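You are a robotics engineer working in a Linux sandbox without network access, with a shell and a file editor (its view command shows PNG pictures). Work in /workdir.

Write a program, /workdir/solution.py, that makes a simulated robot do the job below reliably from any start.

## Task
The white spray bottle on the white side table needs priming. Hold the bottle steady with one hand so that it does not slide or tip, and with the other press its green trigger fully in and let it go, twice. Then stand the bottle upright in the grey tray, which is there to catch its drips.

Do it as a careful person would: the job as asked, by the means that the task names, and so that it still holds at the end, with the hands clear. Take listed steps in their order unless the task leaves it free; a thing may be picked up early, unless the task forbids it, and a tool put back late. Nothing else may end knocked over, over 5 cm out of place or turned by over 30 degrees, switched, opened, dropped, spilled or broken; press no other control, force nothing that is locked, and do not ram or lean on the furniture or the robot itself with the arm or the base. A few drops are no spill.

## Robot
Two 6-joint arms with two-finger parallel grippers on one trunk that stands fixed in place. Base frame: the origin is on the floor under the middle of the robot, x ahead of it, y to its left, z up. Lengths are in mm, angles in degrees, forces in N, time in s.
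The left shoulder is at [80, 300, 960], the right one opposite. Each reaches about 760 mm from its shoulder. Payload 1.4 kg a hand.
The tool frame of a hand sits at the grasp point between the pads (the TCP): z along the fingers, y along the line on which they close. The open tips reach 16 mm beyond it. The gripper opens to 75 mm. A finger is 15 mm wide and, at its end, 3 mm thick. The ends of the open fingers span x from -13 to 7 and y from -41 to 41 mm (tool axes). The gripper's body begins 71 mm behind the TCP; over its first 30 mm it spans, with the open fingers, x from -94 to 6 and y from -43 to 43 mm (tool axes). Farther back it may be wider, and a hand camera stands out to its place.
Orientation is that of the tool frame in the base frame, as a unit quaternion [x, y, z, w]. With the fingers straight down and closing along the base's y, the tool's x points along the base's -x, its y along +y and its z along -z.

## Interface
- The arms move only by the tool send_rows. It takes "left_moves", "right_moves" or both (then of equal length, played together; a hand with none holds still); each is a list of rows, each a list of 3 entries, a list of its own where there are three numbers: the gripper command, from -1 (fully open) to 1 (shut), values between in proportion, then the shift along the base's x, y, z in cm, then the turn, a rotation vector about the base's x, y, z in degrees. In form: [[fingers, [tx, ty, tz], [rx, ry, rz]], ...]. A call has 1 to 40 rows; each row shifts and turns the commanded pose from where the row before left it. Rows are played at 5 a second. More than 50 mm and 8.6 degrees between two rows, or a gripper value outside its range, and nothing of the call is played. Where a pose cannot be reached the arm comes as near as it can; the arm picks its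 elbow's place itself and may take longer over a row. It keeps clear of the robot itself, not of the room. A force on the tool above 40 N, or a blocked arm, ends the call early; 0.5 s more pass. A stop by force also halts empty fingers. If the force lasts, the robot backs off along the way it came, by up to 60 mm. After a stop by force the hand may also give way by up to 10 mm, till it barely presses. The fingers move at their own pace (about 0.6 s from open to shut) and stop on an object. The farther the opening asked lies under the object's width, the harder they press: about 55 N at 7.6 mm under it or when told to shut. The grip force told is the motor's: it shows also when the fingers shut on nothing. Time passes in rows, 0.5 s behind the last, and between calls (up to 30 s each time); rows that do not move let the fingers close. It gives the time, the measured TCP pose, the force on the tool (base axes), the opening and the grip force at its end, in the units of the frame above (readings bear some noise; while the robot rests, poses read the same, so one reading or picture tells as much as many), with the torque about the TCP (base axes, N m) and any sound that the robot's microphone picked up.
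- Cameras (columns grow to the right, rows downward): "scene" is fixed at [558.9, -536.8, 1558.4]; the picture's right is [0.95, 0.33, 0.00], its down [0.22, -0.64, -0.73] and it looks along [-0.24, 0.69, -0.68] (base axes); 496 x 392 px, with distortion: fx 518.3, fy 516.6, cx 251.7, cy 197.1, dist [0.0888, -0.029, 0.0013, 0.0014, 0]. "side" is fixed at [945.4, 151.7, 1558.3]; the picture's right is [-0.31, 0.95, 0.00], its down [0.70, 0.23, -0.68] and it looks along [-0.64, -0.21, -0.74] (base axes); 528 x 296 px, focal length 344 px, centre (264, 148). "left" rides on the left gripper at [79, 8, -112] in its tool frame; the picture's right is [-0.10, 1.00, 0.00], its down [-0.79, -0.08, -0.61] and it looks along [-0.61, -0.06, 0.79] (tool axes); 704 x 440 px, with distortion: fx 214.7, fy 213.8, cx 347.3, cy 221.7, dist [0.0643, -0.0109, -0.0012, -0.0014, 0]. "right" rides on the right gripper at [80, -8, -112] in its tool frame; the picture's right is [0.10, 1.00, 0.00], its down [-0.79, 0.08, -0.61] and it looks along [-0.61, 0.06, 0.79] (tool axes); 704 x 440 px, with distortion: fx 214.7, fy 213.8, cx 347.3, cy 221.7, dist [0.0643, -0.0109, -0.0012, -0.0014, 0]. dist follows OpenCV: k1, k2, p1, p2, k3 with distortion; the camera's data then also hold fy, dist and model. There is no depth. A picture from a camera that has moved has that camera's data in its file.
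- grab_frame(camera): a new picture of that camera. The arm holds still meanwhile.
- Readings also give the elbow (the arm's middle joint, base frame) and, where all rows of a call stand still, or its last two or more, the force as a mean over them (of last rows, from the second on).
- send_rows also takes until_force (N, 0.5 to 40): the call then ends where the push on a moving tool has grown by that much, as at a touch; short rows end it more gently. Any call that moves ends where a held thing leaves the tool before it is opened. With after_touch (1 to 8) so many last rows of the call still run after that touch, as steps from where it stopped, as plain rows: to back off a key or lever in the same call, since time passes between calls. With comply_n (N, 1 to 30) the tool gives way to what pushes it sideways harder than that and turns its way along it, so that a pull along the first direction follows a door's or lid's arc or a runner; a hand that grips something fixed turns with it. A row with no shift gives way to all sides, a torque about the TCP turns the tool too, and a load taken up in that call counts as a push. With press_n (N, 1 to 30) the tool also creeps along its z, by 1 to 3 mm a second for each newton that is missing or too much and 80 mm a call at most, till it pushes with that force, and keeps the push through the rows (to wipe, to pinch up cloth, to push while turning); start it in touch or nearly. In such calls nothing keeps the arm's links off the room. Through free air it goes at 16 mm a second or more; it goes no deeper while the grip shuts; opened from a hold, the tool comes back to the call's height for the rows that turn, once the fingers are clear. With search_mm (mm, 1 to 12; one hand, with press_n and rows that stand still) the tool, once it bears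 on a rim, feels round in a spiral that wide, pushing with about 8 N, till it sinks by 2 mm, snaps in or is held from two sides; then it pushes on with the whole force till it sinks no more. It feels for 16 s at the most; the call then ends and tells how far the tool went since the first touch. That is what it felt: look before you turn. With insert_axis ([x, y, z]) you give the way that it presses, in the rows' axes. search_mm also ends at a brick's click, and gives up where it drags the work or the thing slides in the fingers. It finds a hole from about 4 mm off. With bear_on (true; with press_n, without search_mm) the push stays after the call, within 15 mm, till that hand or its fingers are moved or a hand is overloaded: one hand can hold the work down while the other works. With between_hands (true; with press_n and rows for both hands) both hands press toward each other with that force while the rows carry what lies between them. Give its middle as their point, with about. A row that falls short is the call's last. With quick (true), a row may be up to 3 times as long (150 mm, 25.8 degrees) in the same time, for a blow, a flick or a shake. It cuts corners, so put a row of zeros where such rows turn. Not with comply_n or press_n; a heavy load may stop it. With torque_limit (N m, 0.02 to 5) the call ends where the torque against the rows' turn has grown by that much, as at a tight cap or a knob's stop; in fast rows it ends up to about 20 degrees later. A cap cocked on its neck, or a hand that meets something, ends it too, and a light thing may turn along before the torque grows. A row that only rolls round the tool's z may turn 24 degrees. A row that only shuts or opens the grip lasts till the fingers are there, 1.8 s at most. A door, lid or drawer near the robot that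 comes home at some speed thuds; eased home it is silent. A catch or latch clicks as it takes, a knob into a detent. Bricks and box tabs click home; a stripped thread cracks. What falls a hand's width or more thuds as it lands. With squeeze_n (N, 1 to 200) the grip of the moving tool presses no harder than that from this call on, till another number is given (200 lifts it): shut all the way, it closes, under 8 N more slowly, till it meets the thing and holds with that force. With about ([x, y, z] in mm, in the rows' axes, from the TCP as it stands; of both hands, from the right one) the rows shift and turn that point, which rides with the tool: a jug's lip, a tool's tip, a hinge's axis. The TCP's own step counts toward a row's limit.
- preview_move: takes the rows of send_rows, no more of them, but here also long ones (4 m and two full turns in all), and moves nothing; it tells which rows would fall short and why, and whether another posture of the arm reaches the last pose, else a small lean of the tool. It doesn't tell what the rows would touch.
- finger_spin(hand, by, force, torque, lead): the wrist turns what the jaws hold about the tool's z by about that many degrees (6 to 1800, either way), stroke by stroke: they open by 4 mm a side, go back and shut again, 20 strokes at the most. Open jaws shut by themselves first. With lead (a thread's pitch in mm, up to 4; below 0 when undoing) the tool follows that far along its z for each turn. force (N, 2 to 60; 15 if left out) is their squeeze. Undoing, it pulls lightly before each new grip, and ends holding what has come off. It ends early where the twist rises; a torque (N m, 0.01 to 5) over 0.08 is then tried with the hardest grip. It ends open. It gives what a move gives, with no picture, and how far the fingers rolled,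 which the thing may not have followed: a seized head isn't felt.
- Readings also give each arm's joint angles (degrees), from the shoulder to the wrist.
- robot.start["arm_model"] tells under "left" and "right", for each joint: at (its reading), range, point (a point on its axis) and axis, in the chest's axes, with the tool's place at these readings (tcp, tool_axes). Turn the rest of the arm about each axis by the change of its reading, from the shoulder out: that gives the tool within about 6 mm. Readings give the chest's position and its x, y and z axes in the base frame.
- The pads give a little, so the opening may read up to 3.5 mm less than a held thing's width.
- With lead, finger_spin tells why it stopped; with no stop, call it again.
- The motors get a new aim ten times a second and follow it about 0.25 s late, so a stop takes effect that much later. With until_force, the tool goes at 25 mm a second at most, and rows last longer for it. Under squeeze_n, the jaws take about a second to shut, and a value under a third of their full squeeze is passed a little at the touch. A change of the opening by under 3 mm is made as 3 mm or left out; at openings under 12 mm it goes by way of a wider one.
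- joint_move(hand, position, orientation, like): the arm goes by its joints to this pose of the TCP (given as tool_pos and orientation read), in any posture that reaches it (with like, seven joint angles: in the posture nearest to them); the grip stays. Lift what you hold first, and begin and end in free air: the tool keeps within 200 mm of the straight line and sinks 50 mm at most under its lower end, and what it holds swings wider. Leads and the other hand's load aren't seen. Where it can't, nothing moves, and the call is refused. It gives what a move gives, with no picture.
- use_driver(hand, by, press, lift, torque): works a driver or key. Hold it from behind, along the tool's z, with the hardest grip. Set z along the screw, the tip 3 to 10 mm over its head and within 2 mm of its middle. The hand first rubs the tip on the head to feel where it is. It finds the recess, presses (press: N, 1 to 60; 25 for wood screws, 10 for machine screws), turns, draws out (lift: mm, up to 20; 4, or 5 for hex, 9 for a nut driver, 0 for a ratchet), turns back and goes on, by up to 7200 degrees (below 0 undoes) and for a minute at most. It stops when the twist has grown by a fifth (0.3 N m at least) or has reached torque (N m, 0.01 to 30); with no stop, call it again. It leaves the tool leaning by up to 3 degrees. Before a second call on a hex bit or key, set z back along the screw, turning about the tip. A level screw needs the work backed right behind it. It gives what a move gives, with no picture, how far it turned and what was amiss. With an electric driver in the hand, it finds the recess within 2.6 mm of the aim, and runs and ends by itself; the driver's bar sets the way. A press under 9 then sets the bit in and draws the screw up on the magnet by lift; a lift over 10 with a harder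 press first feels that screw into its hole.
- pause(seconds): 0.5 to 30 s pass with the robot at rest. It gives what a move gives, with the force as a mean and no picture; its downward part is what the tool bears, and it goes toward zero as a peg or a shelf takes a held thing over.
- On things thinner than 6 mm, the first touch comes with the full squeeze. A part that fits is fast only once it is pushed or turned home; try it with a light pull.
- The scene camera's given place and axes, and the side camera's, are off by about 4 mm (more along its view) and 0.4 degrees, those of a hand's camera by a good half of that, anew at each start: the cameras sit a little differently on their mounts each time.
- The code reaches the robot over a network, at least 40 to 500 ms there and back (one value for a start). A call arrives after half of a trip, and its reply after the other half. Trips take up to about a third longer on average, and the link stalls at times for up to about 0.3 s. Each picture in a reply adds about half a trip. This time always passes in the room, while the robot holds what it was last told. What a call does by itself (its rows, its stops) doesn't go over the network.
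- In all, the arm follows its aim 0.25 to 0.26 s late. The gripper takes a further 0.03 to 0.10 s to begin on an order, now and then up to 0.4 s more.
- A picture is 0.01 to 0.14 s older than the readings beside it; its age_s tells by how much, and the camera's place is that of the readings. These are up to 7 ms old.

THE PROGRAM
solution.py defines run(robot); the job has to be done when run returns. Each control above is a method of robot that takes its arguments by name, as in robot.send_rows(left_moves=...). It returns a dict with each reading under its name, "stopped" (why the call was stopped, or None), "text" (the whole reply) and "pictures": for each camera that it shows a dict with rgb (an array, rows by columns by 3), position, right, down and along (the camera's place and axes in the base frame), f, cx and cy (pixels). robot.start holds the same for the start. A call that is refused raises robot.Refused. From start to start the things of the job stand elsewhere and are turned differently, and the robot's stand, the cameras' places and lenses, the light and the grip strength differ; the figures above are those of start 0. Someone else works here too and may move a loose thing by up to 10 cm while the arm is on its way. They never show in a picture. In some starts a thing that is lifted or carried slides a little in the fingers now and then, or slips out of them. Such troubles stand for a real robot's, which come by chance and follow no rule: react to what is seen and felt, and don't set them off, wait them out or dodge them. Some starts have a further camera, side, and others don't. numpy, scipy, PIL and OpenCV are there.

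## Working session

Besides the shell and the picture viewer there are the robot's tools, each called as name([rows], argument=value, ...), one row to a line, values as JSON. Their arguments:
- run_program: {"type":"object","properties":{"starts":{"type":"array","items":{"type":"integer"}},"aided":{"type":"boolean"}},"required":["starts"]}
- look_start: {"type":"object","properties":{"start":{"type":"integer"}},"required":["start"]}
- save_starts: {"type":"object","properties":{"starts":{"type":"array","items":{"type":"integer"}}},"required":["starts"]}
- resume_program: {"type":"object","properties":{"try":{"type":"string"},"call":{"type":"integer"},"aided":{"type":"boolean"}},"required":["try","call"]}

Start 0 reads:
time: 0.0
left_tool_pos: [398.7, 302.8, 887.0]
left_orientation: [0.0, 1.0, 0.003, 0.005]
left_wrist_force: [0.0, 0.3, 0.1]
left_moment: [0.01, -0.03, -0.02]
left_grip_width: 74.9
left_finger_force: 0.0
left_joint angles: [-0.3, 26.5, 0.0, 93.0, 60.0, 90.3, -0.2]
left_elbow: [197.9, 300.9, 1196.0]
right_tool_pos: [398.1, -301.9, 885.0]
right_orientation: [-0.001, 1.0, -0.003, 0.003]
right_wrist_force: [0.4, 0.2, 0.3]
right_moment: [-0.03, -0.05, -0.01]
right_grip_width: 74.9
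right_finger_force: 0.0
right_joint angles: [-0.2, 26.7, 0.0, 93.3, 59.7, 90.3, -0.2]
right_elbow: [199.2, -300.1, 1196.1]
chest position: [-0.0, -0.2, 959.9]
chest axes: [[1.0, 0.0, 0.0], [0.0, 1.0, 0.0], [0.0, 0.0, 1.0]]
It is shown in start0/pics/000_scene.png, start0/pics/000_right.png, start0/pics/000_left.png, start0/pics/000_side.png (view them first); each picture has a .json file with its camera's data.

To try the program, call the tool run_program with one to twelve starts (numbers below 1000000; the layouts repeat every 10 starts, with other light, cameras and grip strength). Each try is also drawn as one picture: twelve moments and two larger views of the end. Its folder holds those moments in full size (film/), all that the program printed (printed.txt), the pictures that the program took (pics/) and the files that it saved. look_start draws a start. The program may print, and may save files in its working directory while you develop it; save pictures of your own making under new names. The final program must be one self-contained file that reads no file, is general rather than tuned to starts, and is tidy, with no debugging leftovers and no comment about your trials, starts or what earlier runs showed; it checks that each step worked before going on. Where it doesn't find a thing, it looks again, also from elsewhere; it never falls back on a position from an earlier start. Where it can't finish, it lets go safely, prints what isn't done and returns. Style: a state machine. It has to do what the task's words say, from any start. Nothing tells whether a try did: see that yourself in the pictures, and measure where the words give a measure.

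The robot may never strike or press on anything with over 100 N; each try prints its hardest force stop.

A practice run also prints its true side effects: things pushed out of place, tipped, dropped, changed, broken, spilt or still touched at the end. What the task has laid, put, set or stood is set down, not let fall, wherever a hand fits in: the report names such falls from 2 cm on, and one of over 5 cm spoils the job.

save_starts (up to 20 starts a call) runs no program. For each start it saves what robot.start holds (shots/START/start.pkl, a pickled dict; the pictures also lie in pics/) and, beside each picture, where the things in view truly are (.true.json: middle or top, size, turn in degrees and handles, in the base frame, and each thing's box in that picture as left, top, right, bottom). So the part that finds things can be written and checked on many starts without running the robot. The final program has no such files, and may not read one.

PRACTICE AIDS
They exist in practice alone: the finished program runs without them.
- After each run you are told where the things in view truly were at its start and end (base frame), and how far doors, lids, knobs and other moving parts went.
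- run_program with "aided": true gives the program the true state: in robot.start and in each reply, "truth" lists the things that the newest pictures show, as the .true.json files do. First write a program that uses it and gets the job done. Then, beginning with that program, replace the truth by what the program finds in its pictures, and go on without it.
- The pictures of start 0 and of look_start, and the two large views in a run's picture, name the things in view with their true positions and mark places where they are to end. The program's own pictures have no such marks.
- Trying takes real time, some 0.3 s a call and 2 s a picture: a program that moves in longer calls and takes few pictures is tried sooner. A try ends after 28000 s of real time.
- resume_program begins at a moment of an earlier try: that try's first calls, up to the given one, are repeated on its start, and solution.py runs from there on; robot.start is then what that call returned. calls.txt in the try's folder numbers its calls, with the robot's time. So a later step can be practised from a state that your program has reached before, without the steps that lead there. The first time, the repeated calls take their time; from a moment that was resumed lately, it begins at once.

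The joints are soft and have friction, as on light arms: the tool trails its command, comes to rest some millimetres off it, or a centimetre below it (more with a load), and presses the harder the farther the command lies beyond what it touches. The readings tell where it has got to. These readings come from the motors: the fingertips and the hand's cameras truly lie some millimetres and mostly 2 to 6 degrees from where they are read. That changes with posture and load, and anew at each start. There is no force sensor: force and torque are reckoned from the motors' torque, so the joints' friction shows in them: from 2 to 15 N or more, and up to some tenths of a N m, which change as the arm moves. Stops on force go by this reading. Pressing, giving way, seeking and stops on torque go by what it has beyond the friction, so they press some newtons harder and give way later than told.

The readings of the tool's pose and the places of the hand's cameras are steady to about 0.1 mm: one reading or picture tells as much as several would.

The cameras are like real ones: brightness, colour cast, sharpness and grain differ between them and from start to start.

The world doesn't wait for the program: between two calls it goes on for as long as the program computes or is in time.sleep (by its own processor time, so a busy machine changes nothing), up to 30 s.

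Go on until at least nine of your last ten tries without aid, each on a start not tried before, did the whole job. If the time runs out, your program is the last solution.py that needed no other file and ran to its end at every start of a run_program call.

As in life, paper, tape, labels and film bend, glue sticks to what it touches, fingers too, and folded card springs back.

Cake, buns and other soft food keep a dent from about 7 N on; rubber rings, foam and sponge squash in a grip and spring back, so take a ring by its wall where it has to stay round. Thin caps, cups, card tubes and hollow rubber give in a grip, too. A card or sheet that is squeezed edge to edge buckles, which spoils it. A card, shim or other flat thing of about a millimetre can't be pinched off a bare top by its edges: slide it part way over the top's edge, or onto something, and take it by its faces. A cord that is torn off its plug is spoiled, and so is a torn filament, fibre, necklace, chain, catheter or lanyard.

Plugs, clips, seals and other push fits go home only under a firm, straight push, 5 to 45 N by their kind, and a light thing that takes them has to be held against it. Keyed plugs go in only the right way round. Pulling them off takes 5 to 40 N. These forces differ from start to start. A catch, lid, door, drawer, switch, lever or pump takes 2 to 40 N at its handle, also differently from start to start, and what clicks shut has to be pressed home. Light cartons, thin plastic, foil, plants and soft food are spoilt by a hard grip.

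```bash
cd /workdir; ls -laR . | head -60; for f in start0/pics/*.json; do echo $f; cat $f; echo; done; nproc; free -g; python3 -c "import cv2, numpy, scipy; print(cv2.__version__, numpy.__version__, scipy.__version__)"; python3 --version
```

```text
.:
total 16
drwxr-xr-x  4 agent agent 4096 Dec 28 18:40 .
drwxr-xr-x 22 root  root  4096 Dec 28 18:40 ..
drwxr-xr-x  2 agent agent 4096 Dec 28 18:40 pics
drwxr-xr-x  3 agent agent 4096 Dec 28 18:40 start0

./pics:
total 8
drwxr-xr-x 2 agent agent 4096 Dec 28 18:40 .
drwxr-xr-x 4 agent agent 4096 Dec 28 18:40 ..

./start0:
total 12
drwxr-xr-x 3 agent agent 4096 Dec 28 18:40 .
drwxr-xr-x 4 agent agent 4096 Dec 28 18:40 ..
drwxr-xr-x 2 agent agent 4096 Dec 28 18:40 pics

./start0/pics:
total 1392
drwxr-xr-x 2 agent agent   4096 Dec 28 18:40 .
drwxr-xr-x 3 agent agent   4096 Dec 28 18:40 ..
-rw-r--r-- 1 agent agent    275 Jan  1  1970 000_left.json
-rw-r--r-- 1 agent agent 412112 Jan  1  1970 000_left.png
-rw-r--r-- 1 agent agent    275 Jan  1  1970 000_right.json
-rw-r--r-- 1 agent agent 460187 Jan  1  1970 000_right.png
-rw-r--r-- 1 agent agent    272 Jan  1  1970 000_scene.json
-rw-r--r-- 1 agent agent 289523 Jan  1  1970 000_scene.png
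-rw-r--r-- 1 agent agent    194 Jan  1  1970 000_side.json
-rw-r--r-- 1 agent agent 230288 Jan  1  1970 000_side.png
start0/pics/000_left.json
{"position": [318.5, 309.0, 998.7], "right": [0.0956, 0.9953, 0.007], "down": [0.7813, -0.0794, 0.6191], "along": [0.6168, -0.0538, -0.7853], "f": 214.7, "cx": 347.3, "cy": 221.7, "fy": 213.8, "dist": [0.0643, -0.0109, -0.0012, -0.0014, 0], "model": "radial", "age_s": 0.031}
start0/pics/000_right.json
{"position": [319.2, -309.3, 997.2], "right": [-0.1002, 0.9949, -0.005], "down": [0.7829, 0.082, 0.6167], "along": [0.6141, 0.0578, -0.7871], "f": 214.7, "cx": 347.3, "cy": 221.7, "fy": 213.8, "dist": [0.0643, -0.0109, -0.0012, -0.0014, 0], "model": "radial", "age_s": 0.028}
start0/pics/000_scene.json
{"position": [558.9, -536.8, 1558.4], "right": [0.9451, 0.3267, 0.0], "down": [0.2218, -0.6418, -0.734], "along": [-0.2398, 0.6938, -0.6791], "f": 518.3, "cx": 251.7, "cy": 197.1, "fy": 516.6, "dist": [0.0888, -0.029, 0.0013, 0.0014, 0], "model": "radial", "age_s": 0.029}
start0/pics/000_side.json
{"position": [945.4, 151.7, 1558.3], "right": [-0.3103, 0.9506, 0.0], "down": [0.7001, 0.2286, -0.6764], "along": [-0.643, -0.2099, -0.7365], "f": 343.6, "cx": 264.0, "cy": 148.0, "age_s": 0.02}
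2
               total        used        free      shared  buff/cache   available
Mem:               3           0           3           0           0           3
Swap:              0           0           0
4.12.0 2.3.5 1.16.1
Python 3.13.15
```

View /workdir/start0/pics/000_scene.png

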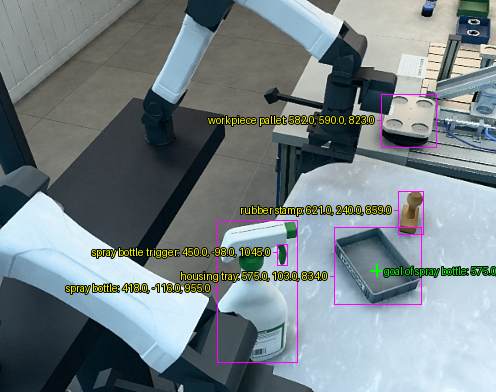

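View /workdir/start0/pics/000_right.png

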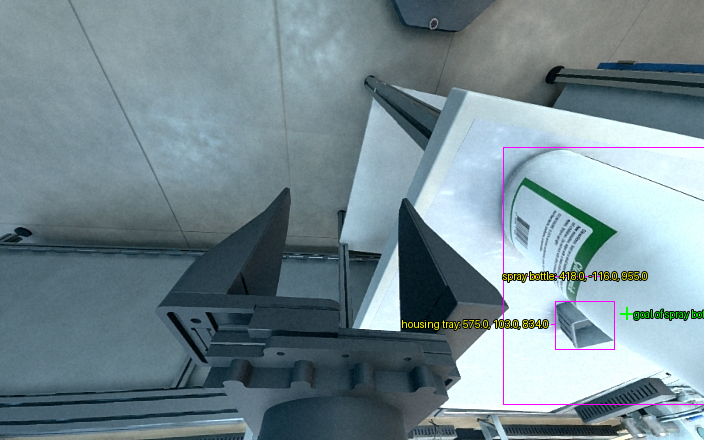

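View /workdir/start0/pics/000_left.png

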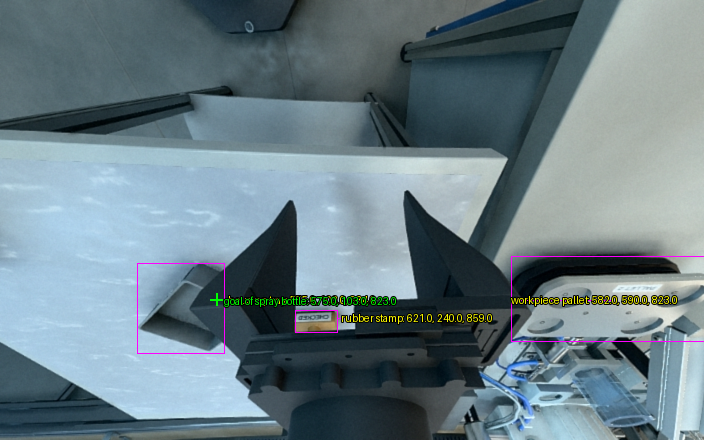

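View /workdir/start0/pics/000_side.png

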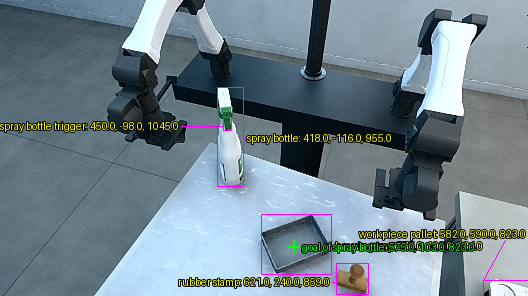

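save_starts(starts=[0,1,2,3,4,5,6,7,8,9,10,11,12,13,14,15,16,17,18,19])

```text
shots/0: start.pkl, pics/000_scene.true.json, pics/000_right.true.json, pics/000_left.true.json, pics/000_side.true.json
shots/1: start.pkl, pics/000_scene.true.json, pics/000_right.true.json, pics/000_left.true.json, pics/000_side.true.json
shots/2: start.pkl, pics/000_scene.true.json, pics/000_right.true.json, pics/000_left.true.json, pics/000_side.true.json
shots/3: start.pkl, pics/000_scene.true.json, pics/000_right.true.json, pics/000_left.true.json, pics/000_side.true.json
shots/4: start.pkl, pics/000_scene.true.json, pics/000_right.true.json, pics/000_left.true.json, pics/000_side.true.json
shots/5: start.pkl, pics/000_scene.true.json, pics/000_right.true.json, pics/000_left.true.json, pics/000_side.true.json
shots/6: start.pkl, pics/000_scene.true.json, pics/000_right.true.json, pics/000_left.true.json, pics/000_side.true.json
shots/7: start.pkl, pics/000_scene.true.json, pics/000_right.true.json, pics/000_left.true.json, pics/000_side.true.json
shots/8: start.pkl, pics/000_scene.true.json, pics/000_right.true.json, pics/000_left.true.json, pics/000_side.true.json
shots/9: start.pkl, pics/000_scene.true.json, pics/000_right.true.json, pics/000_left.true.json, pics/000_side.true.json
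shots/10: start.pkl, pics/000_scene.true.json, pics/000_right.true.json, pics/000_left.true.json, pics/000_side.true.json
shots/11: start.pkl, pics/000_scene.true.json, pics/000_right.true.json, pics/000_left.true.json, pics/000_side.true.json
shots/12: start.pkl, pics/000_scene.true.json, pics/000_right.true.json, pics/000_left.true.json, pics/000_side.true.json
shots/13: start.pkl, pics/000_scene.true.json, pics/000_right.true.json, pics/000_left.true.json, pics/000_side.true.json
shots/14: start.pkl, pics/000_scene.true.json, pics/000_right.true.json, pics/000_left.true.json, pics/000_side.true.json
shots/15: start.pkl, pics/000_scene.true.json, pics/000_right.true.json, pics/000_left.true.json, pics/000_side.true.json
shots/16: start.pkl, pics/000_scene.true.json, pics/000_right.true.json, pics/000_left.true.json, pics/000_side.true.json
shots/17: start.pkl, pics/000_scene.true.json, pics/000_right.true.json, pics/000_left.true.json, pics/000_side.true.json
shots/18: start.pkl, pics/000_scene.true.json, pics/000_right.true.json, pics/000_left.true.json, pics/000_side.true.json
shots/19: start.pkl, pics/000_scene.true.json, pics/000_right.true.json, pics/000_left.true.json, pics/000_side.true.json
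```

```bash
cd /workdir; ls shots/0 shots/0/pics shots/1/pics; cat shots/0/pics/000_scene.true.json; echo; python3 -c "
import pickle
s=pickle.load(open('shots/0/start.pkl','rb'))
for k,v in s.items():
    if k=='pictures':
        for c,p in v.items(): print(c,{a:(b if a!='rgb' else b.shape) for a,b in p.items()})
    else: print(k,repr(v))
"
```

```text
shots/0:
pics
start.pkl

shots/0/pics:
000_left.json
000_left.png
000_left.true.json
000_right.json
000_right.png
000_right.true.json
000_scene.json
000_scene.png
000_scene.true.json
000_side.json
000_side.png
000_side.true.json

shots/1/pics:
000_left.json
000_left.png
000_left.true.json
000_right.json
000_right.png
000_right.true.json
000_scene.json
000_scene.png
000_scene.true.json
000_side.json
000_side.png
000_side.true.json
{"time_s": 0.0, "things": [{"name": "spray bottle", "centre": [418.0, -116.0, 955.0], "size": [111.0, 58.0, 270.0], "yaw": -151.0, "tilt": 0, "foot_top_z": [820.0, 1090.0], "box": [217, 220, 297, 362]}, {"name": "spray bottle trigger", "centre": [450.0, -98.0, 1045.0], "handles": [[456.0, -95.0, 1040.0]], "moves": "turns", "axis": [-0.48, 0.87, 0.0], "pivot": [447.0, -100.0, 1068.0], "now": -0.0, "shut_open": [0.0, 20.0], "box": [277, 244, 287, 265]}, {"name": "housing tray", "top": [575.0, 103.0, 823.0], "size": [127.0, 87.0], "yaw": -50.0}, {"name": "rubber stamp", "centre": [621.0, 240.0, 859.0], "size": [62.0, 30.0, 78.0], "yaw": -90.0, "tilt": 0, "foot_top_z": [820.0, 898.0], "box": [398, 191, 423, 234]}, {"name": "housing tray", "centre": [575.0, 103.0, 834.0], "size": [135.0, 95.0, 28.0], "yaw": -50.0, "tilt": 0, "foot_top_z": [820.0, 848.0], "box": [334, 227, 421, 304]}, {"name": "workpiece pallet", "centre": [582.0, 590.0, 823.0], "size": [162.0, 110.0, 46.0], "yaw": -90.0, "tilt": 0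, "foot_top_z": [800.0, 846.0], "box": [381, 94, 436, 147]}]}
stopped None
text 'time: 0.0\nleft_tool_pos: [398.7, 302.8, 887.0]\nleft_orientation: [0.0, 1.0, 0.003, 0.005]\nleft_wrist_force: [0.0, 0.3, 0.1]\nleft_moment: [0.01, -0.03, -0.02]\nleft_grip_width: 74.9\nleft_finger_force: 0.0\nleft_joint angles: [-0.3, 26.5, 0.0, 93.0, 60.0, 90.3, -0.2]\nleft_elbow: [197.9, 300.9, 1196.0]\nright_tool_pos: [398.1, -301.9, 885.0]\nright_orientation: [-0.001, 1.0, -0.003, 0.003]\nright_wrist_force: [0.4, 0.2, 0.3]\nright_moment: [-0.03, -0.05, -0.01]\nright_grip_width: 74.9\nright_finger_force: 0.0\nright_joint angles: [-0.2, 26.7, 0.0, 93.3, 59.7, 90.3, -0.2]\nright_elbow: [199.2, -300.1, 1196.1]\nchest position: [-0.0, -0.2, 959.9]\nchest axes: [[1.0, 0.0, 0.0], [0.0, 1.0, 0.0], [0.0, 0.0, 1.0]]'
time 0.0
left_tool_pos [398.7, 302.8, 887.0]
left_orientation [0.0, 1.0, 0.003, 0.005]
left_wrist_force [0.0, 0.3, 0.1]
left_moment [0.01, -0.03, -0.02]
left_grip_width 74.9
left_finger_force 0.0
left_joint angles [-0.3, 26.5, 0.0, 93.0, 60.0, 90.3, -0.2]
left_elbow [197.9, 300.9, 1196.0]
right_tool_pos [398.1, -301.9, 885.0]
right_orientation [-0.001, 1.0, -0.003, 0.003]
right_wrist_force [0.4, 0.2, 0.3]
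right_moment [-0.03, -0.05, -0.01]
right_grip_width 74.9
right_finger_force 0.0
right_joint angles [-0.2, 26.7, 0.0, 93.3, 59.7, 90.3, -0.2]
right_elbow [199.2, -300.1, 1196.1]
chest position [-0.0, -0.2, 959.9]
chest axes [[1.0, 0.0, 0.0], [0.0, 1.0, 0.0], [0.0, 0.0, 1.0]]
scene {'position': array([ 558.9, -536.8, 1558.4]), 'right': array([0.9451, 0.3267, 0.    ]), 'down': array([ 0.2218, -0.6418, -0.734 ]), 'along': array([-0.2398,  0.6938, -0.6791]), 'f': 518.3, 'cx': 251.7, 'cy': 197.1, 'fy': 516.6, 'dist': array([ 0.0888, -0.029 ,  0.0013,  0.0014,  0.    ]), 'model': 'radial', 'age_s': 0.029, 'rgb': (392, 496, 3)}
right {'position': array([ 319.2, -309.3,  997.2]), 'right': array([-0.1002,  0.9949, -0.005 ]), 'down': array([0.7829, 0.082 , 0.6167]), 'along': array([ 0.6141,  0.0578, -0.7871]), 'f': 214.7, 'cx': 347.3, 'cy': 221.7, 'fy': 213.8, 'dist': array([ 0.0643, -0.0109, -0.0012, -0.0014,  0.    ]), 'model': 'radial', 'age_s': 0.028, 'rgb': (440, 704, 3)}
left {'position': array([318.5, 309. , 998.7]), 'right': array([0.0956, 0.9953, 0.007 ]), 'down': array([ 0.7813, -0.0794,  0.6191]), 'along': array([ 0.6168, -0.0538, -0.7853]), 'f': 214.7, 'cx': 347.3, 'cy': 221.7, 'fy': 213.8, 'dist': array([ 0.0643, -0.0109, -0.0012, -0.0014,  0.    ]), 'model': 'radial', 'age_s': 0.031, 'rgb': (440, 704, 3)}
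side {'position': array([ 945.4,  151.7, 1558.3]), 'right': array([-0.3103,  0.9506,  0.    ]), 'down': array([ 0.7001,  0.2286, -0.6764]), 'along': array([-0.643 , -0.2099, -0.7365]), 'f': 343.6, 'cx': 264.0, 'cy': 148.0, 'age_s': 0.02, 'rgb': (296, 528, 3)}
arm_model {'left': {'at': [-0.26, 26.54, 0.0, 93.0, 59.97, 90.34, -0.24], 'range': [[-148.0, 173.0], [-88.0, 118.0], [0.0, 0.0], [2.0, 175.0], [-88.0, 88.0], [2.0, 178.0], [-118.0, 118.0]], 'point': [[60.0, 300.0, -40.9], [80.0, 300.1, 0.0], [80.0, 300.1, 0.0], [197.9, 300.6, 236.2], [440.7, 301.7, 167.6], [480.8, 301.9, 94.0], [441.6, 301.9, 58.3]], 'axis': [[0.0, 0.0, -1.0], [-0.0045, 1.0, 0.0], [0.0, 0.0, 0.0], [-0.0045, 1.0, 0.0], [-0.0045, 1.0, 0.0], [1.0, 0.0045, 0.0086], [-0.0086, -0.006, 0.9999]], 'slides': [False, False, False, False, False, False, False], 'tcp': [398.7, 302.7, -73.0], 'tool_axes': [[-1.0, -0.0003, -0.0086], [-0.0003, 1.0, 0.0059], [0.0086, 0.006, -0.9999]]}, 'right': {'at': [-0.17, 26.68, 0.0, 93.26, 59.75, 90.26, -0.23], 'range': [[-148.0, 173.0], [-88.0, 118.0], [0.0, 0.0], [2.0, 175.0], [-88.0, 88.0], [2.0, 178.0], [-118.0, 118.0]], 'point': [[60.0, -300.0, -40.9], [80.0, -300.0, 0.0], [80.0, -300.0, 0.0], [198.5, -300.4, 235.9], [440.8, -301.1, 165.6], [480.7, -301.2, 91.9], [441.4, -301.3, 56.3]], 'axis': [[0.0, 0.0, 1.0], [0.0029, 1.0, 0.0], [0.0, 0.0, 0.0], [0.0029, 1.0, 0.0], [0.0029, 1.0, 0.0], [-1.0, 0.0029, -0.0056], [0.0056, -0.0045, -1.0]], 'slides': [False, False, False, False, False, False, False], 'tcp': [398.1, -301.9, -74.9], 'tool_axes': [[-1.0, -0.001, -0.0056], [-0.001, 1.0, -0.0045], [0.0056, -0.0045, -1.0]]}}
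```

```bash
cd /workdir; cat > summ.py <<'E'
import json,pickle,glob,sys
import numpy as np
for i in range(20):
    s=pickle.load(open(f'shots/{i}/start.pkl','rb'))
    th={}
    for f in sorted(glob.glob(f'shots/{i}/pics/*.true.json')):
        for t in json.load(open(f))['things']:
            th[(t['name'],'top' in t)]=t
    print('==',i,list(s['pictures']), 'L',s['left_tool_pos'],'R',s['right_tool_pos'],'chest',s['chest position'], 'scene',s['pictures']['scene']['position'],s['pictures']['scene']['along'], s['pictures']['scene']['rgb'].shape, s['pictures']['scene']['f'],s['pictures']['left']['rgb'].shape, s['pictures']['left']['f'])
    for k,t in th.items():
        print('   ',{a:b for a,b in t.items() if a not in('box','tilt','moves','now')})
E
python3 summ.py
```

```text
== 0 ['scene', 'right', 'left', 'side'] L [398.7, 302.8, 887.0] R [398.1, -301.9, 885.0] chest [-0.0, -0.2, 959.9] scene [ 558.9 -536.8 1558.4] [-0.2398  0.6938 -0.6791] (392, 496, 3) 518.3 (440, 704, 3) 214.7
    {'name': 'spray bottle', 'centre': [418.0, -116.0, 955.0], 'size': [111.0, 58.0, 270.0], 'yaw': -151.0, 'foot_top_z': [820.0, 1090.0]}
    {'name': 'spray bottle trigger', 'centre': [450.0, -98.0, 1045.0], 'handles': [[456.0, -95.0, 1040.0]], 'axis': [-0.48, 0.87, 0.0], 'pivot': [447.0, -100.0, 1068.0], 'shut_open': [0.0, 20.0]}
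    {'name': 'housing tray', 'top': [575.0, 103.0, 823.0], 'size': [127.0, 87.0], 'yaw': -50.0}
    {'name': 'rubber stamp', 'centre': [621.0, 240.0, 859.0], 'size': [62.0, 30.0, 78.0], 'yaw': -90.0, 'foot_top_z': [820.0, 898.0]}
    {'name': 'housing tray', 'centre': [575.0, 103.0, 834.0], 'size': [135.0, 95.0, 28.0], 'yaw': -50.0, 'foot_top_z': [820.0, 848.0]}
    {'name': 'workpiece pallet', 'centre': [582.0, 590.0, 823.0], 'size': [162.0, 110.0, 46.0], 'yaw': -90.0, 'foot_top_z': [800.0, 846.0]}
== 1 ['scene', 'right', 'left', 'side'] L [396.9, 299.8, 885.2] R [398.0, -302.4, 883.0] chest [-0.1, 0.0, 960.0] scene [ 6.0000e-01 -3.5320e+02  1.6652e+03] [ 0.4351  0.4972 -0.7506] (392, 496, 3) 518.3 (440, 704, 3) 214.7
    {'name': 'spray bottle', 'centre': [396.0, -133.0, 955.0], 'size': [111.0, 58.0, 270.0], 'yaw': 163.0, 'foot_top_z': [820.0, 1090.0]}
    {'name': 'spray bottle trigger', 'centre': [432.0, -143.0, 1045.0], 'handles': [[438.0, -145.0, 1040.0]], 'axis': [0.29, 0.96, 0.0], 'pivot': [428.0, -142.0, 1068.0], 'shut_open': [0.0, 20.0]}
    {'name': 'housing tray', 'top': [436.0, 220.0, 823.0], 'size': [127.0, 87.0], 'yaw': -90.0}
    {'name': 'housing tray', 'centre': [436.0, 220.0, 834.0], 'size': [135.0, 95.0, 28.0], 'yaw': -90.0, 'foot_top_z': [820.0, 848.0]}
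    {'name': 'rubber stamp', 'centre': [586.0, 240.0, 859.0], 'size': [62.0, 30.0, 78.0], 'yaw': -90.0, 'foot_top_z': [820.0, 898.0]}
    {'name': 'workpiece pallet', 'centre': [532.0, 590.0, 823.0], 'size': [162.0, 110.0, 46.0], 'yaw': -90.0, 'foot_top_z': [800.0, 846.0]}
== 2 ['scene', 'right', 'left', 'side'] L [398.1, 299.1, 885.8] R [398.9, -302.9, 884.9] chest [-0.0, -0.1, 959.9] scene [ 288.7  440.2 1639.8] [ 0.2155 -0.4909 -0.8442] (392, 496, 3) 427.4 (440, 704, 3) 214.7
    {'name': 'spray bottle', 'centre': [541.0, -108.0, 955.0], 'size': [111.0, 58.0, 270.0], 'yaw': -169.0, 'foot_top_z': [820.0, 1090.0]}
    {'name': 'spray bottle trigger', 'centre': [577.0, -100.0, 1045.0], 'handles': [[584.0, -99.0, 1040.0]], 'axis': [-0.19, 0.98, 0.0], 'pivot': [573.0, -101.0, 1068.0], 'shut_open': [0.0, 20.0]}
    {'name': 'housing tray', 'top': [692.0, 35.0, 823.0], 'size': [127.0, 87.0], 'yaw': 34.0}
    {'name': 'rubber stamp', 'centre': [718.0, 204.0, 859.0], 'size': [62.0, 30.0, 78.0], 'yaw': -90.0, 'foot_top_z': [820.0, 898.0]}
    {'name': 'housing tray', 'centre': [692.0, 35.0, 834.0], 'size': [135.0, 95.0, 28.0], 'yaw': 34.0, 'foot_top_z': [820.0, 848.0]}
    {'name': 'workpiece pallet', 'centre': [632.0, 640.0, 823.0], 'size': [162.0, 110.0, 46.0], 'yaw': -90.0, 'foot_top_z': [800.0, 846.0]}
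== 3 ['scene', 'right', 'left', 'side'] L [397.5, 297.4, 884.1] R [398.5, -302.7, 884.0] chest [-0.1, -0.0, 960.0] scene [  56.4 -596.3 1884.1] [ 0.3476  0.5248 -0.777 ] (392, 496, 3) 518.3 (440, 704, 3) 214.7
    {'name': 'spray bottle', 'centre': [478.0, 0.0, 955.0], 'size': [111.0, 58.0, 270.0], 'yaw': 54.0, 'foot_top_z': [820.0, 1090.0]}
    {'name': 'spray bottle trigger', 'centre': [456.0, -30.0, 1045.0], 'handles': [[452.0, -35.0, 1040.0]], 'axis': [0.81, -0.59, 0.0], 'pivot': [458.0, -26.0, 1068.0], 'shut_open': [0.0, 20.0]}
    {'name': 'housing tray', 'top': [711.0, 109.0, 823.0], 'size': [127.0, 87.0], 'yaw': -31.0}
    {'name': 'rubber stamp', 'centre': [718.0, 337.0, 859.0], 'size': [62.0, 30.0, 78.0], 'yaw': -90.0, 'foot_top_z': [820.0, 898.0]}
    {'name': 'housing tray', 'centre': [711.0, 109.0, 834.0], 'size': [135.0, 95.0, 28.0], 'yaw': -31.0, 'foot_top_z': [820.0, 848.0]}
    {'name': 'workpiece pallet', 'centre': [632.0, 640.0, 823.0], 'size': [162.0, 110.0, 46.0], 'yaw': -90.0, 'foot_top_z': [800.0, 846.0]}
== 4 ['scene', 'right', 'left', 'side'] L [399.9, 296.8, 886.2] R [399.0, -299.3, 884.6] chest [-0.0, 0.1, 960.1] scene [ 815.4 1250.6 1781.1] [-0.27   -0.809  -0.5221] (392, 496, 3) 518.3 (440, 704, 3) 214.7
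    {'name': 'spray bottle', 'centre': [418.0, -95.0, 955.0], 'size': [111.0, 58.0, 270.0], 'yaw': 154.0, 'foot_top_z': [820.0, 1090.0]}
    {'name': 'spray bottle trigger', 'centre': [451.0, -111.0, 1045.0], 'handles': [[457.0, -114.0, 1040.0]], 'axis': [0.44, 0.9, 0.0], 'pivot': [447.0, -110.0, 1068.0], 'shut_open': [0.0, 20.0]}
    {'name': 'housing tray', 'top': [585.0, 37.0, 823.0], 'size': [127.0, 87.0], 'yaw': 108.0}
    {'name': 'rubber stamp', 'centre': [592.0, 190.0, 859.0], 'size': [62.0, 30.0, 78.0], 'yaw': -90.0, 'foot_top_z': [820.0, 898.0]}
    {'name': 'workpiece pallet', 'centre': [582.0, 540.0, 823.0], 'size': [162.0, 110.0, 46.0], 'yaw': -90.0, 'foot_top_z': [800.0, 846.0]}
    {'name': 'housing tray', 'centre': [585.0, 37.0, 834.0], 'size': [135.0, 95.0, 28.0], 'yaw': 108.0, 'foot_top_z': [820.0, 848.0]}
== 5 ['scene', 'right', 'left', 'side'] L [398.0, 300.6, 885.4] R [393.6, -302.9, 884.3] chest [0.1, -0.1, 960.0] scene [ 956.1 -342.2 1511.1] [-0.6212  0.3326 -0.7096] (392, 496, 3) 438.6 (440, 704, 3) 214.7
    {'name': 'spray bottle', 'centre': [444.0, -97.0, 955.0], 'size': [111.0, 58.0, 270.0], 'yaw': 53.0, 'foot_top_z': [820.0, 1090.0]}
    {'name': 'spray bottle trigger', 'centre': [422.0, -126.0, 1045.0], 'handles': [[418.0, -132.0, 1040.0]], 'axis': [0.8, -0.6, 0.0], 'pivot': [425.0, -123.0, 1068.0], 'shut_open': [0.0, 20.0]}
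    {'name': 'housing tray', 'top': [601.0, -83.0, 823.0], 'size': [127.0, 87.0], 'yaw': 42.0}
    {'name': 'housing tray', 'centre': [601.0, -83.0, 834.0], 'size': [135.0, 95.0, 28.0], 'yaw': 42.0, 'foot_top_z': [820.0, 848.0]}
    {'name': 'rubber stamp', 'centre': [668.0, 152.0, 859.0], 'size': [62.0, 30.0, 78.0], 'yaw': -90.0, 'foot_top_z': [820.0, 898.0]}
    {'name': 'workpiece pallet', 'centre': [582.0, 590.0, 823.0], 'size': [162.0, 110.0, 46.0], 'yaw': -90.0, 'foot_top_z': [800.0, 846.0]}
== 6 ['scene', 'right', 'left', 'side'] L [397.0, 300.1, 885.7] R [397.9, -300.4, 884.7] chest [0.2, -0.1, 960.0] scene [ 1976.  -1685.8  2347.4] [-0.5751  0.6363 -0.5141] (392, 496, 3) 518.3 (440, 704, 3) 214.7
    {'name': 'spray bottle', 'centre': [419.0, -94.0, 955.0], 'size': [111.0, 58.0, 270.0], 'yaw': 41.0, 'foot_top_z': [820.0, 1090.0]}
    {'name': 'spray bottle trigger', 'centre': [392.0, -118.0, 1045.0], 'handles': [[386.0, -122.0, 1040.0]], 'axis': [0.66, -0.75, 0.0], 'pivot': [395.0, -115.0, 1068.0], 'shut_open': [0.0, 20.0]}
    {'name': 'housing tray', 'top': [671.0, 127.0, 823.0], 'size': [127.0, 87.0], 'yaw': 92.0}
    {'name': 'rubber stamp', 'centre': [714.0, 240.0, 859.0], 'size': [62.0, 30.0, 78.0], 'yaw': -90.0, 'foot_top_z': [820.0, 898.0]}
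    {'name': 'housing tray', 'centre': [671.0, 127.0, 834.0], 'size': [135.0, 95.0, 28.0], 'yaw': 92.0, 'foot_top_z': [820.0, 848.0]}
    {'name': 'workpiece pallet', 'centre': [582.0, 590.0, 823.0], 'size': [162.0, 110.0, 46.0], 'yaw': -90.0, 'foot_top_z': [800.0, 846.0]}
== 7 ['scene', 'right', 'left', 'side'] L [392.7, 298.6, 888.6] R [398.4, -299.2, 884.5] chest [0.1, -0.1, 960.0] scene [ -93.6 -342.2 1595.7] [ 0.5712  0.4499 -0.6865] (392, 496, 3) 518.3 (440, 704, 3) 214.7
    {'name': 'spray bottle', 'centre': [358.0, -114.0, 955.0], 'size': [111.0, 58.0, 270.0], 'yaw': 165.0, 'foot_top_z': [820.0, 1090.0]}
    {'name': 'spray bottle trigger', 'centre': [394.0, -123.0, 1045.0], 'handles': [[400.0, -125.0, 1040.0]], 'axis': [0.25, 0.97, 0.0], 'pivot': [390.0, -122.0, 1068.0], 'shut_open': [0.0, 20.0]}
    {'name': 'housing tray', 'top': [440.0, 47.0, 823.0], 'size': [127.0, 87.0], 'yaw': 154.0}
    {'name': 'rubber stamp', 'centre': [583.0, 190.0, 859.0], 'size': [62.0, 30.0, 78.0], 'yaw': -90.0, 'foot_top_z': [820.0, 898.0]}
    {'name': 'housing tray', 'centre': [440.0, 47.0, 834.0], 'size': [135.0, 95.0, 28.0], 'yaw': 154.0, 'foot_top_z': [820.0, 848.0]}
    {'name': 'workpiece pallet', 'centre': [532.0, 540.0, 823.0], 'size': [162.0, 110.0, 46.0], 'yaw': -90.0, 'foot_top_z': [800.0, 846.0]}
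    {'name': 'cylinder housing', 'centre': [698.0, 606.0, 825.0], 'size': [36.0, 36.0, 22.0], 'yaw': -90.0, 'foot_top_z': [814.0, 836.0]}
== 8 ['scene', 'right', 'left', 'side'] L [397.4, 297.6, 894.6] R [398.3, -299.3, 882.2] chest [0.1, -0.0, 960.0] scene [ 216.4 -522.2 1574.8] [ 0.2153  0.6054 -0.7663] (392, 496, 3) 446.0 (440, 704, 3) 214.7
    {'name': 'spray bottle', 'centre': [415.0, -46.0, 955.0], 'size': [111.0, 58.0, 270.0], 'yaw': 160.0, 'foot_top_z': [820.0, 1090.0]}
    {'name': 'spray bottle trigger', 'centre': [450.0, -58.0, 1045.0], 'handles': [[456.0, -61.0, 1040.0]], 'axis': [0.34, 0.94, 0.0], 'pivot': [446.0, -57.0, 1068.0], 'shut_open': [0.0, 20.0]}
    {'name': 'housing tray', 'top': [627.0, -29.0, 823.0], 'size': [127.0, 87.0], 'yaw': 59.0}
    {'name': 'rubber stamp', 'centre': [618.0, 145.0, 859.0], 'size': [62.0, 30.0, 78.0], 'yaw': -90.0, 'foot_top_z': [820.0, 898.0]}
    {'name': 'workpiece pallet', 'centre': [532.0, 590.0, 823.0], 'size': [162.0, 110.0, 46.0], 'yaw': -90.0, 'foot_top_z': [800.0, 846.0]}
    {'name': 'housing tray', 'centre': [627.0, -29.0, 834.0], 'size': [135.0, 95.0, 28.0], 'yaw': 59.0, 'foot_top_z': [820.0, 848.0]}
== 9 ['scene', 'right', 'left', 'side'] L [397.9, 299.6, 886.2] R [397.5, -299.2, 884.3] chest [0.0, 0.1, 960.0] scene [ 199.8  500.7 1570. ] [ 0.2855 -0.6098 -0.7393] (392, 496, 3) 389.5 (440, 704, 3) 214.7
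    {'name': 'spray bottle', 'centre': [476.0, -34.0, 955.0], 'size': [111.0, 58.0, 270.0], 'yaw': 13.0, 'foot_top_z': [820.0, 1090.0]}
    {'name': 'spray bottle trigger', 'centre': [440.0, -42.0, 1045.0], 'handles': [[433.0, -44.0, 1040.0]], 'axis': [0.23, -0.97, 0.0], 'pivot': [444.0, -41.0, 1068.0], 'shut_open': [0.0, 20.0]}
    {'name': 'housing tray', 'top': [702.0, -47.0, 823.0], 'size': [127.0, 87.0], 'yaw': 49.0}
    {'name': 'workpiece pallet', 'centre': [582.0, 540.0, 823.0], 'size': [162.0, 110.0, 46.0], 'yaw': -90.0, 'foot_top_z': [800.0, 846.0]}
    {'name': 'rubber stamp', 'centre': [719.0, 190.0, 859.0], 'size': [62.0, 30.0, 78.0], 'yaw': -90.0, 'foot_top_z': [820.0, 898.0]}
    {'name': 'housing tray', 'centre': [702.0, -47.0, 834.0], 'size': [135.0, 95.0, 28.0], 'yaw': 49.0, 'foot_top_z': [820.0, 848.0]}
== 10 ['scene', 'right', 'left', 'side'] L [399.1, 300.1, 885.7] R [397.8, -302.1, 884.5] chest [-0.0, -0.1, 960.1] scene [ 865.8  418.2 1484.4] [-0.5605 -0.5195 -0.645 ] (392, 496, 3) 490.8 (440, 704, 3) 214.7
    {'name': 'spray bottle', 'centre': [418.0, -116.0, 955.0], 'size': [111.0, 58.0, 270.0], 'yaw': -151.0, 'foot_top_z': [820.0, 1090.0]}
    {'name': 'spray bottle trigger', 'centre': [450.0, -98.0, 1045.0], 'handles': [[456.0, -95.0, 1040.0]], 'axis': [-0.48, 0.87, 0.0], 'pivot': [447.0, -100.0, 1068.0], 'shut_open': [0.0, 20.0]}
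    {'name': 'housing tray', 'top': [575.0, 103.0, 823.0], 'size': [127.0, 87.0], 'yaw': -50.0}
    {'name': 'rubber stamp', 'centre': [621.0, 240.0, 859.0], 'size': [62.0, 30.0, 78.0], 'yaw': -90.0, 'foot_top_z': [820.0, 898.0]}
    {'name': 'housing tray', 'centre': [575.0, 103.0, 834.0], 'size': [135.0, 95.0, 28.0], 'yaw': -50.0, 'foot_top_z': [820.0, 848.0]}
    {'name': 'workpiece pallet', 'centre': [582.0, 590.0, 823.0], 'size': [162.0, 110.0, 46.0], 'yaw': -90.0, 'foot_top_z': [800.0, 846.0]}
== 11 ['scene', 'right', 'left', 'side'] L [396.6, 300.3, 884.8] R [398.7, -301.3, 886.6] chest [-0.2, 0.1, 960.0] scene [ 958.5 -248.9 1419.2] [-0.7803  0.3676 -0.506 ] (392, 496, 3) 518.3 (440, 704, 3) 214.7
    {'name': 'spray bottle', 'centre': [396.0, -133.0, 955.0], 'size': [111.0, 58.0, 270.0], 'yaw': 163.0, 'foot_top_z': [820.0, 1090.0]}
    {'name': 'spray bottle trigger', 'centre': [432.0, -143.0, 1045.0], 'handles': [[438.0, -145.0, 1040.0]], 'axis': [0.29, 0.96, 0.0], 'pivot': [428.0, -142.0, 1068.0], 'shut_open': [0.0, 20.0]}
    {'name': 'housing tray', 'top': [436.0, 220.0, 823.0], 'size': [127.0, 87.0], 'yaw': -90.0}
    {'name': 'housing tray', 'centre': [436.0, 220.0, 834.0], 'size': [135.0, 95.0, 28.0], 'yaw': -90.0, 'foot_top_z': [820.0, 848.0]}
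    {'name': 'rubber stamp', 'centre': [586.0, 240.0, 859.0], 'size': [62.0, 30.0, 78.0], 'yaw': -90.0, 'foot_top_z': [820.0, 898.0]}
    {'name': 'workpiece pallet', 'centre': [532.0, 590.0, 823.0], 'size': [162.0, 110.0, 46.0], 'yaw': -90.0, 'foot_top_z': [800.0, 846.0]}
== 12 ['scene', 'right', 'left', 'side'] L [398.4, 297.6, 886.6] R [399.0, -301.1, 885.0] chest [-0.2, 0.1, 960.1] scene [ 967.8  507.2 1451.2] [-0.4902 -0.6527 -0.5777] (392, 496, 3) 518.3 (440, 704, 3) 214.7
    {'name': 'spray bottle', 'centre': [541.0, -108.0, 955.0], 'size': [111.0, 58.0, 270.0], 'yaw': -169.0, 'foot_top_z': [820.0, 1090.0]}
    {'name': 'spray bottle trigger', 'centre': [577.0, -100.0, 1045.0], 'handles': [[584.0, -99.0, 1040.0]], 'axis': [-0.19, 0.98, 0.0], 'pivot': [573.0, -101.0, 1068.0], 'shut_open': [0.0, 20.0]}
    {'name': 'housing tray', 'top': [692.0, 35.0, 823.0], 'size': [127.0, 87.0], 'yaw': 34.0}
    {'name': 'rubber stamp', 'centre': [718.0, 204.0, 859.0], 'size': [62.0, 30.0, 78.0], 'yaw': -90.0, 'foot_top_z': [820.0, 898.0]}
    {'name': 'housing tray', 'centre': [692.0, 35.0, 834.0], 'size': [135.0, 95.0, 28.0], 'yaw': 34.0, 'foot_top_z': [820.0, 848.0]}
    {'name': 'workpiece pallet', 'centre': [632.0, 640.0, 823.0], 'size': [162.0, 110.0, 46.0], 'yaw': -90.0, 'foot_top_z': [800.0, 846.0]}
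== 13 ['scene', 'right', 'left', 'side'] L [397.5, 300.8, 884.9] R [398.9, -299.9, 884.6] chest [0.1, -0.0, 959.8] scene [ 222.1 -430.7 1619.4] [ 0.2707  0.5426 -0.7952] (392, 496, 3) 362.9 (440, 704, 3) 214.7
    {'name': 'spray bottle', 'centre': [478.0, 0.0, 955.0], 'size': [111.0, 58.0, 270.0], 'yaw': 54.0, 'foot_top_z': [820.0, 1090.0]}
    {'name': 'spray bottle trigger', 'centre': [456.0, -30.0, 1045.0], 'handles': [[452.0, -35.0, 1040.0]], 'axis': [0.81, -0.59, 0.0], 'pivot': [458.0, -26.0, 1068.0], 'shut_open': [0.0, 20.0]}
    {'name': 'housing tray', 'top': [711.0, 109.0, 823.0], 'size': [127.0, 87.0], 'yaw': -31.0}
    {'name': 'rubber stamp', 'centre': [718.0, 337.0, 859.0], 'size': [62.0, 30.0, 78.0], 'yaw': -90.0, 'foot_top_z': [820.0, 898.0]}
    {'name': 'housing tray', 'centre': [711.0, 109.0, 834.0], 'size': [135.0, 95.0, 28.0], 'yaw': -31.0, 'foot_top_z': [820.0, 848.0]}
    {'name': 'workpiece pallet', 'centre': [632.0, 640.0, 823.0], 'size': [162.0, 110.0, 46.0], 'yaw': -90.0, 'foot_top_z': [800.0, 846.0]}
== 14 ['scene', 'right', 'left', 'side'] L [399.7, 302.5, 886.1] R [399.4, -303.5, 884.3] chest [-0.0, -0.0, 959.9] scene [ 717.   409.  1601.2] [-0.3613 -0.5317 -0.766 ] (392, 496, 3) 518.3 (440, 704, 3) 214.7
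    {'name': 'spray bottle', 'centre': [418.0, -95.0, 955.0], 'size': [111.0, 58.0, 270.0], 'yaw': 154.0, 'foot_top_z': [820.0, 1090.0]}
    {'name': 'spray bottle trigger', 'centre': [451.0, -111.0, 1045.0], 'handles': [[457.0, -114.0, 1040.0]], 'axis': [0.44, 0.9, 0.0], 'pivot': [447.0, -110.0, 1068.0], 'shut_open': [0.0, 20.0]}
    {'name': 'housing tray', 'top': [585.0, 37.0, 823.0], 'size': [127.0, 87.0], 'yaw': 108.0}
    {'name': 'rubber stamp', 'centre': [592.0, 190.0, 859.0], 'size': [62.0, 30.0, 78.0], 'yaw': -90.0, 'foot_top_z': [820.0, 898.0]}
    {'name': 'workpiece pallet', 'centre': [582.0, 540.0, 823.0], 'size': [162.0, 110.0, 46.0], 'yaw': -90.0, 'foot_top_z': [800.0, 846.0]}
    {'name': 'housing tray', 'centre': [585.0, 37.0, 834.0], 'size': [135.0, 95.0, 28.0], 'yaw': 108.0, 'foot_top_z': [820.0, 848.0]}
== 15 ['scene', 'right', 'left', 'side'] L [398.1, 299.7, 886.7] R [393.9, -300.1, 885.0] chest [-0.1, -0.1, 959.9] scene [1934.  -971.8 2014.3] [-0.7456  0.412  -0.5238] (392, 496, 3) 518.3 (440, 704, 3) 214.7
    {'name': 'spray bottle', 'centre': [444.0, -97.0, 955.0], 'size': [111.0, 58.0, 270.0], 'yaw': 53.0, 'foot_top_z': [820.0, 1090.0]}
    {'name': 'spray bottle trigger', 'centre': [422.0, -126.0, 1045.0], 'handles': [[418.0, -132.0, 1040.0]], 'axis': [0.8, -0.6, 0.0], 'pivot': [425.0, -123.0, 1068.0], 'shut_open': [0.0, 20.0]}
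    {'name': 'housing tray', 'top': [601.0, -83.0, 823.0], 'size': [127.0, 87.0], 'yaw': 42.0}
    {'name': 'housing tray', 'centre': [601.0, -83.0, 834.0], 'size': [135.0, 95.0, 28.0], 'yaw': 42.0, 'foot_top_z': [820.0, 848.0]}
    {'name': 'rubber stamp', 'centre': [668.0, 152.0, 859.0], 'size': [62.0, 30.0, 78.0], 'yaw': -90.0, 'foot_top_z': [820.0, 898.0]}
    {'name': 'workpiece pallet', 'centre': [582.0, 590.0, 823.0], 'size': [162.0, 110.0, 46.0], 'yaw': -90.0, 'foot_top_z': [800.0, 846.0]}
== 16 ['scene', 'right', 'left', 'side'] L [397.0, 302.9, 885.4] R [398.3, -299.5, 884.7] chest [-0.2, 0.2, 960.1] scene [ 1457.9 -1470.   1993.8] [-0.4948  0.7187 -0.4885] (392, 496, 3) 518.3 (440, 704, 3) 214.7
    {'name': 'spray bottle', 'centre': [419.0, -94.0, 955.0], 'size': [111.0, 58.0, 270.0], 'yaw': 41.0, 'foot_top_z': [820.0, 1090.0]}
    {'name': 'spray bottle trigger', 'centre': [392.0, -118.0, 1045.0], 'handles': [[386.0, -122.0, 1040.0]], 'axis': [0.66, -0.75, 0.0], 'pivot': [395.0, -115.0, 1068.0], 'shut_open': [0.0, 20.0]}
    {'name': 'housing tray', 'top': [671.0, 127.0, 823.0], 'size': [127.0, 87.0], 'yaw': 92.0}
    {'name': 'rubber stamp', 'centre': [714.0, 240.0, 859.0], 'size': [62.0, 30.0, 78.0], 'yaw': -90.0, 'foot_top_z': [820.0, 898.0]}
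    {'name': 'housing tray', 'centre': [671.0, 127.0, 834.0], 'size': [135.0, 95.0, 28.0], 'yaw': 92.0, 'foot_top_z': [820.0, 848.0]}
    {'name': 'workpiece pallet', 'centre': [582.0, 590.0, 823.0], 'size': [162.0, 110.0, 46.0], 'yaw': -90.0, 'foot_top_z': [800.0, 846.0]}
== 17 ['scene', 'right', 'left', 'side'] L [392.8, 301.3, 889.9] R [398.4, -302.5, 884.6] chest [-0.0, 0.0, 960.1] scene [-120.4 -441.6 1507.4] [ 0.6127  0.513  -0.6012] (392, 496, 3) 518.3 (440, 704, 3) 214.7
    {'name': 'spray bottle', 'centre': [358.0, -114.0, 955.0], 'size': [111.0, 58.0, 270.0], 'yaw': 165.0, 'foot_top_z': [820.0, 1090.0]}
    {'name': 'spray bottle trigger', 'centre': [394.0, -123.0, 1045.0], 'handles': [[400.0, -125.0, 1040.0]], 'axis': [0.25, 0.97, 0.0], 'pivot': [390.0, -122.0, 1068.0], 'shut_open': [0.0, 20.0]}
    {'name': 'housing tray', 'top': [440.0, 47.0, 823.0], 'size': [127.0, 87.0], 'yaw': 154.0}
    {'name': 'rubber stamp', 'centre': [583.0, 190.0, 859.0], 'size': [62.0, 30.0, 78.0], 'yaw': -90.0, 'foot_top_z': [820.0, 898.0]}
    {'name': 'housing tray', 'centre': [440.0, 47.0, 834.0], 'size': [135.0, 95.0, 28.0], 'yaw': 154.0, 'foot_top_z': [820.0, 848.0]}
    {'name': 'workpiece pallet', 'centre': [532.0, 540.0, 823.0], 'size': [162.0, 110.0, 46.0], 'yaw': -90.0, 'foot_top_z': [800.0, 846.0]}
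    {'name': 'cylinder housing', 'centre': [698.0, 606.0, 825.0], 'size': [36.0, 36.0, 22.0], 'yaw': -90.0, 'foot_top_z': [814.0, 836.0]}
== 18 ['scene', 'right', 'left', 'side'] L [397.4, 297.7, 893.7] R [397.9, -300.9, 879.9] chest [0.1, -0.1, 959.9] scene [ 180.9 -425.4 1639.4] [ 0.2583  0.4935 -0.8305] (392, 496, 3) 451.3 (440, 704, 3) 214.7
    {'name': 'spray bottle', 'centre': [415.0, -46.0, 955.0], 'size': [111.0, 58.0, 270.0], 'yaw': 160.0, 'foot_top_z': [820.0, 1090.0]}
    {'name': 'spray bottle trigger', 'centre': [450.0, -58.0, 1045.0], 'handles': [[456.0, -61.0, 1040.0]], 'axis': [0.34, 0.94, 0.0], 'pivot': [446.0, -57.0, 1068.0], 'shut_open': [0.0, 20.0]}
    {'name': 'housing tray', 'top': [627.0, -29.0, 823.0], 'size': [127.0, 87.0], 'yaw': 59.0}
    {'name': 'rubber stamp', 'centre': [618.0, 145.0, 859.0], 'size': [62.0, 30.0, 78.0], 'yaw': -90.0, 'foot_top_z': [820.0, 898.0]}
    {'name': 'workpiece pallet', 'centre': [532.0, 590.0, 823.0], 'size': [162.0, 110.0, 46.0], 'yaw': -90.0, 'foot_top_z': [800.0, 846.0]}
    {'name': 'housing tray', 'centre': [627.0, -29.0, 834.0], 'size': [135.0, 95.0, 28.0], 'yaw': 59.0, 'foot_top_z': [820.0, 848.0]}
== 19 ['scene', 'right', 'left', 'side'] L [397.7, 299.4, 886.2] R [397.9, -299.0, 884.7] chest [0.0, -0.0, 960.0] scene [ 330.4  582.9 1544.8] [ 0.1424 -0.681  -0.7183] (392, 496, 3) 406.6 (440, 704, 3) 214.7
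    {'name': 'spray bottle', 'centre': [476.0, -34.0, 955.0], 'size': [111.0, 58.0, 270.0], 'yaw': 13.0, 'foot_top_z': [820.0, 1090.0]}
    {'name': 'spray bottle trigger', 'centre': [440.0, -42.0, 1045.0], 'handles': [[433.0, -44.0, 1040.0]], 'axis': [0.23, -0.97, 0.0], 'pivot': [444.0, -41.0, 1068.0], 'shut_open': [0.0, 20.0]}
    {'name': 'housing tray', 'top': [702.0, -47.0, 823.0], 'size': [127.0, 87.0], 'yaw': 49.0}
    {'name': 'workpiece pallet', 'centre': [582.0, 540.0, 823.0], 'size': [162.0, 110.0, 46.0], 'yaw': -90.0, 'foot_top_z': [800.0, 846.0]}
    {'name': 'rubber stamp', 'centre': [719.0, 190.0, 859.0], 'size': [62.0, 30.0, 78.0], 'yaw': -90.0, 'foot_top_z': [820.0, 898.0]}
    {'name': 'housing tray', 'centre': [702.0, -47.0, 834.0], 'size': [135.0, 95.0, 28.0], 'yaw': 49.0, 'foot_top_z': [820.0, 848.0]}
```

```bash
cd /workdir; cat > mont.py <<'E'
import pickle,cv2,numpy as np,sys
def mont(ims,cols,w,h):
    rows=(len(ims)+cols-1)//cols
    M=np.zeros((rows*h,cols*w,3),np.uint8)
    for i,im in enumerate(ims):
        if im is None: continue
        s=min(w/im.shape[1],h/im.shape[0]); im=cv2.resize(im,None,fx=s,fy=s,interpolation=cv2.INTER_AREA if s<1 else cv2.INTER_CUBIC)[:h,:w]
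        M[i//cols*h:i//cols*h+im.shape[0],i%cols*w:i%cols*w+im.shape[1]]=im
    return M
if __name__=='__main__':
  for nm,rg in (('a',range(0,10)),('b',range(10,20))):
    ims=[]
    for i in rg:
        s=pickle.load(open(f'shots/{i}/start.pkl','rb'))
        im=s['pictures']['scene']['rgb'][:,:,::-1].copy(); cv2.putText(im,str(i),(5,25),0,.8,(0,0,255),2); ims.append(im)
    cv2.imwrite(f'pics/scene_{nm}.png',mont(ims,4,500,400))
E
python3 mont.py
```

```text
(no output)
```

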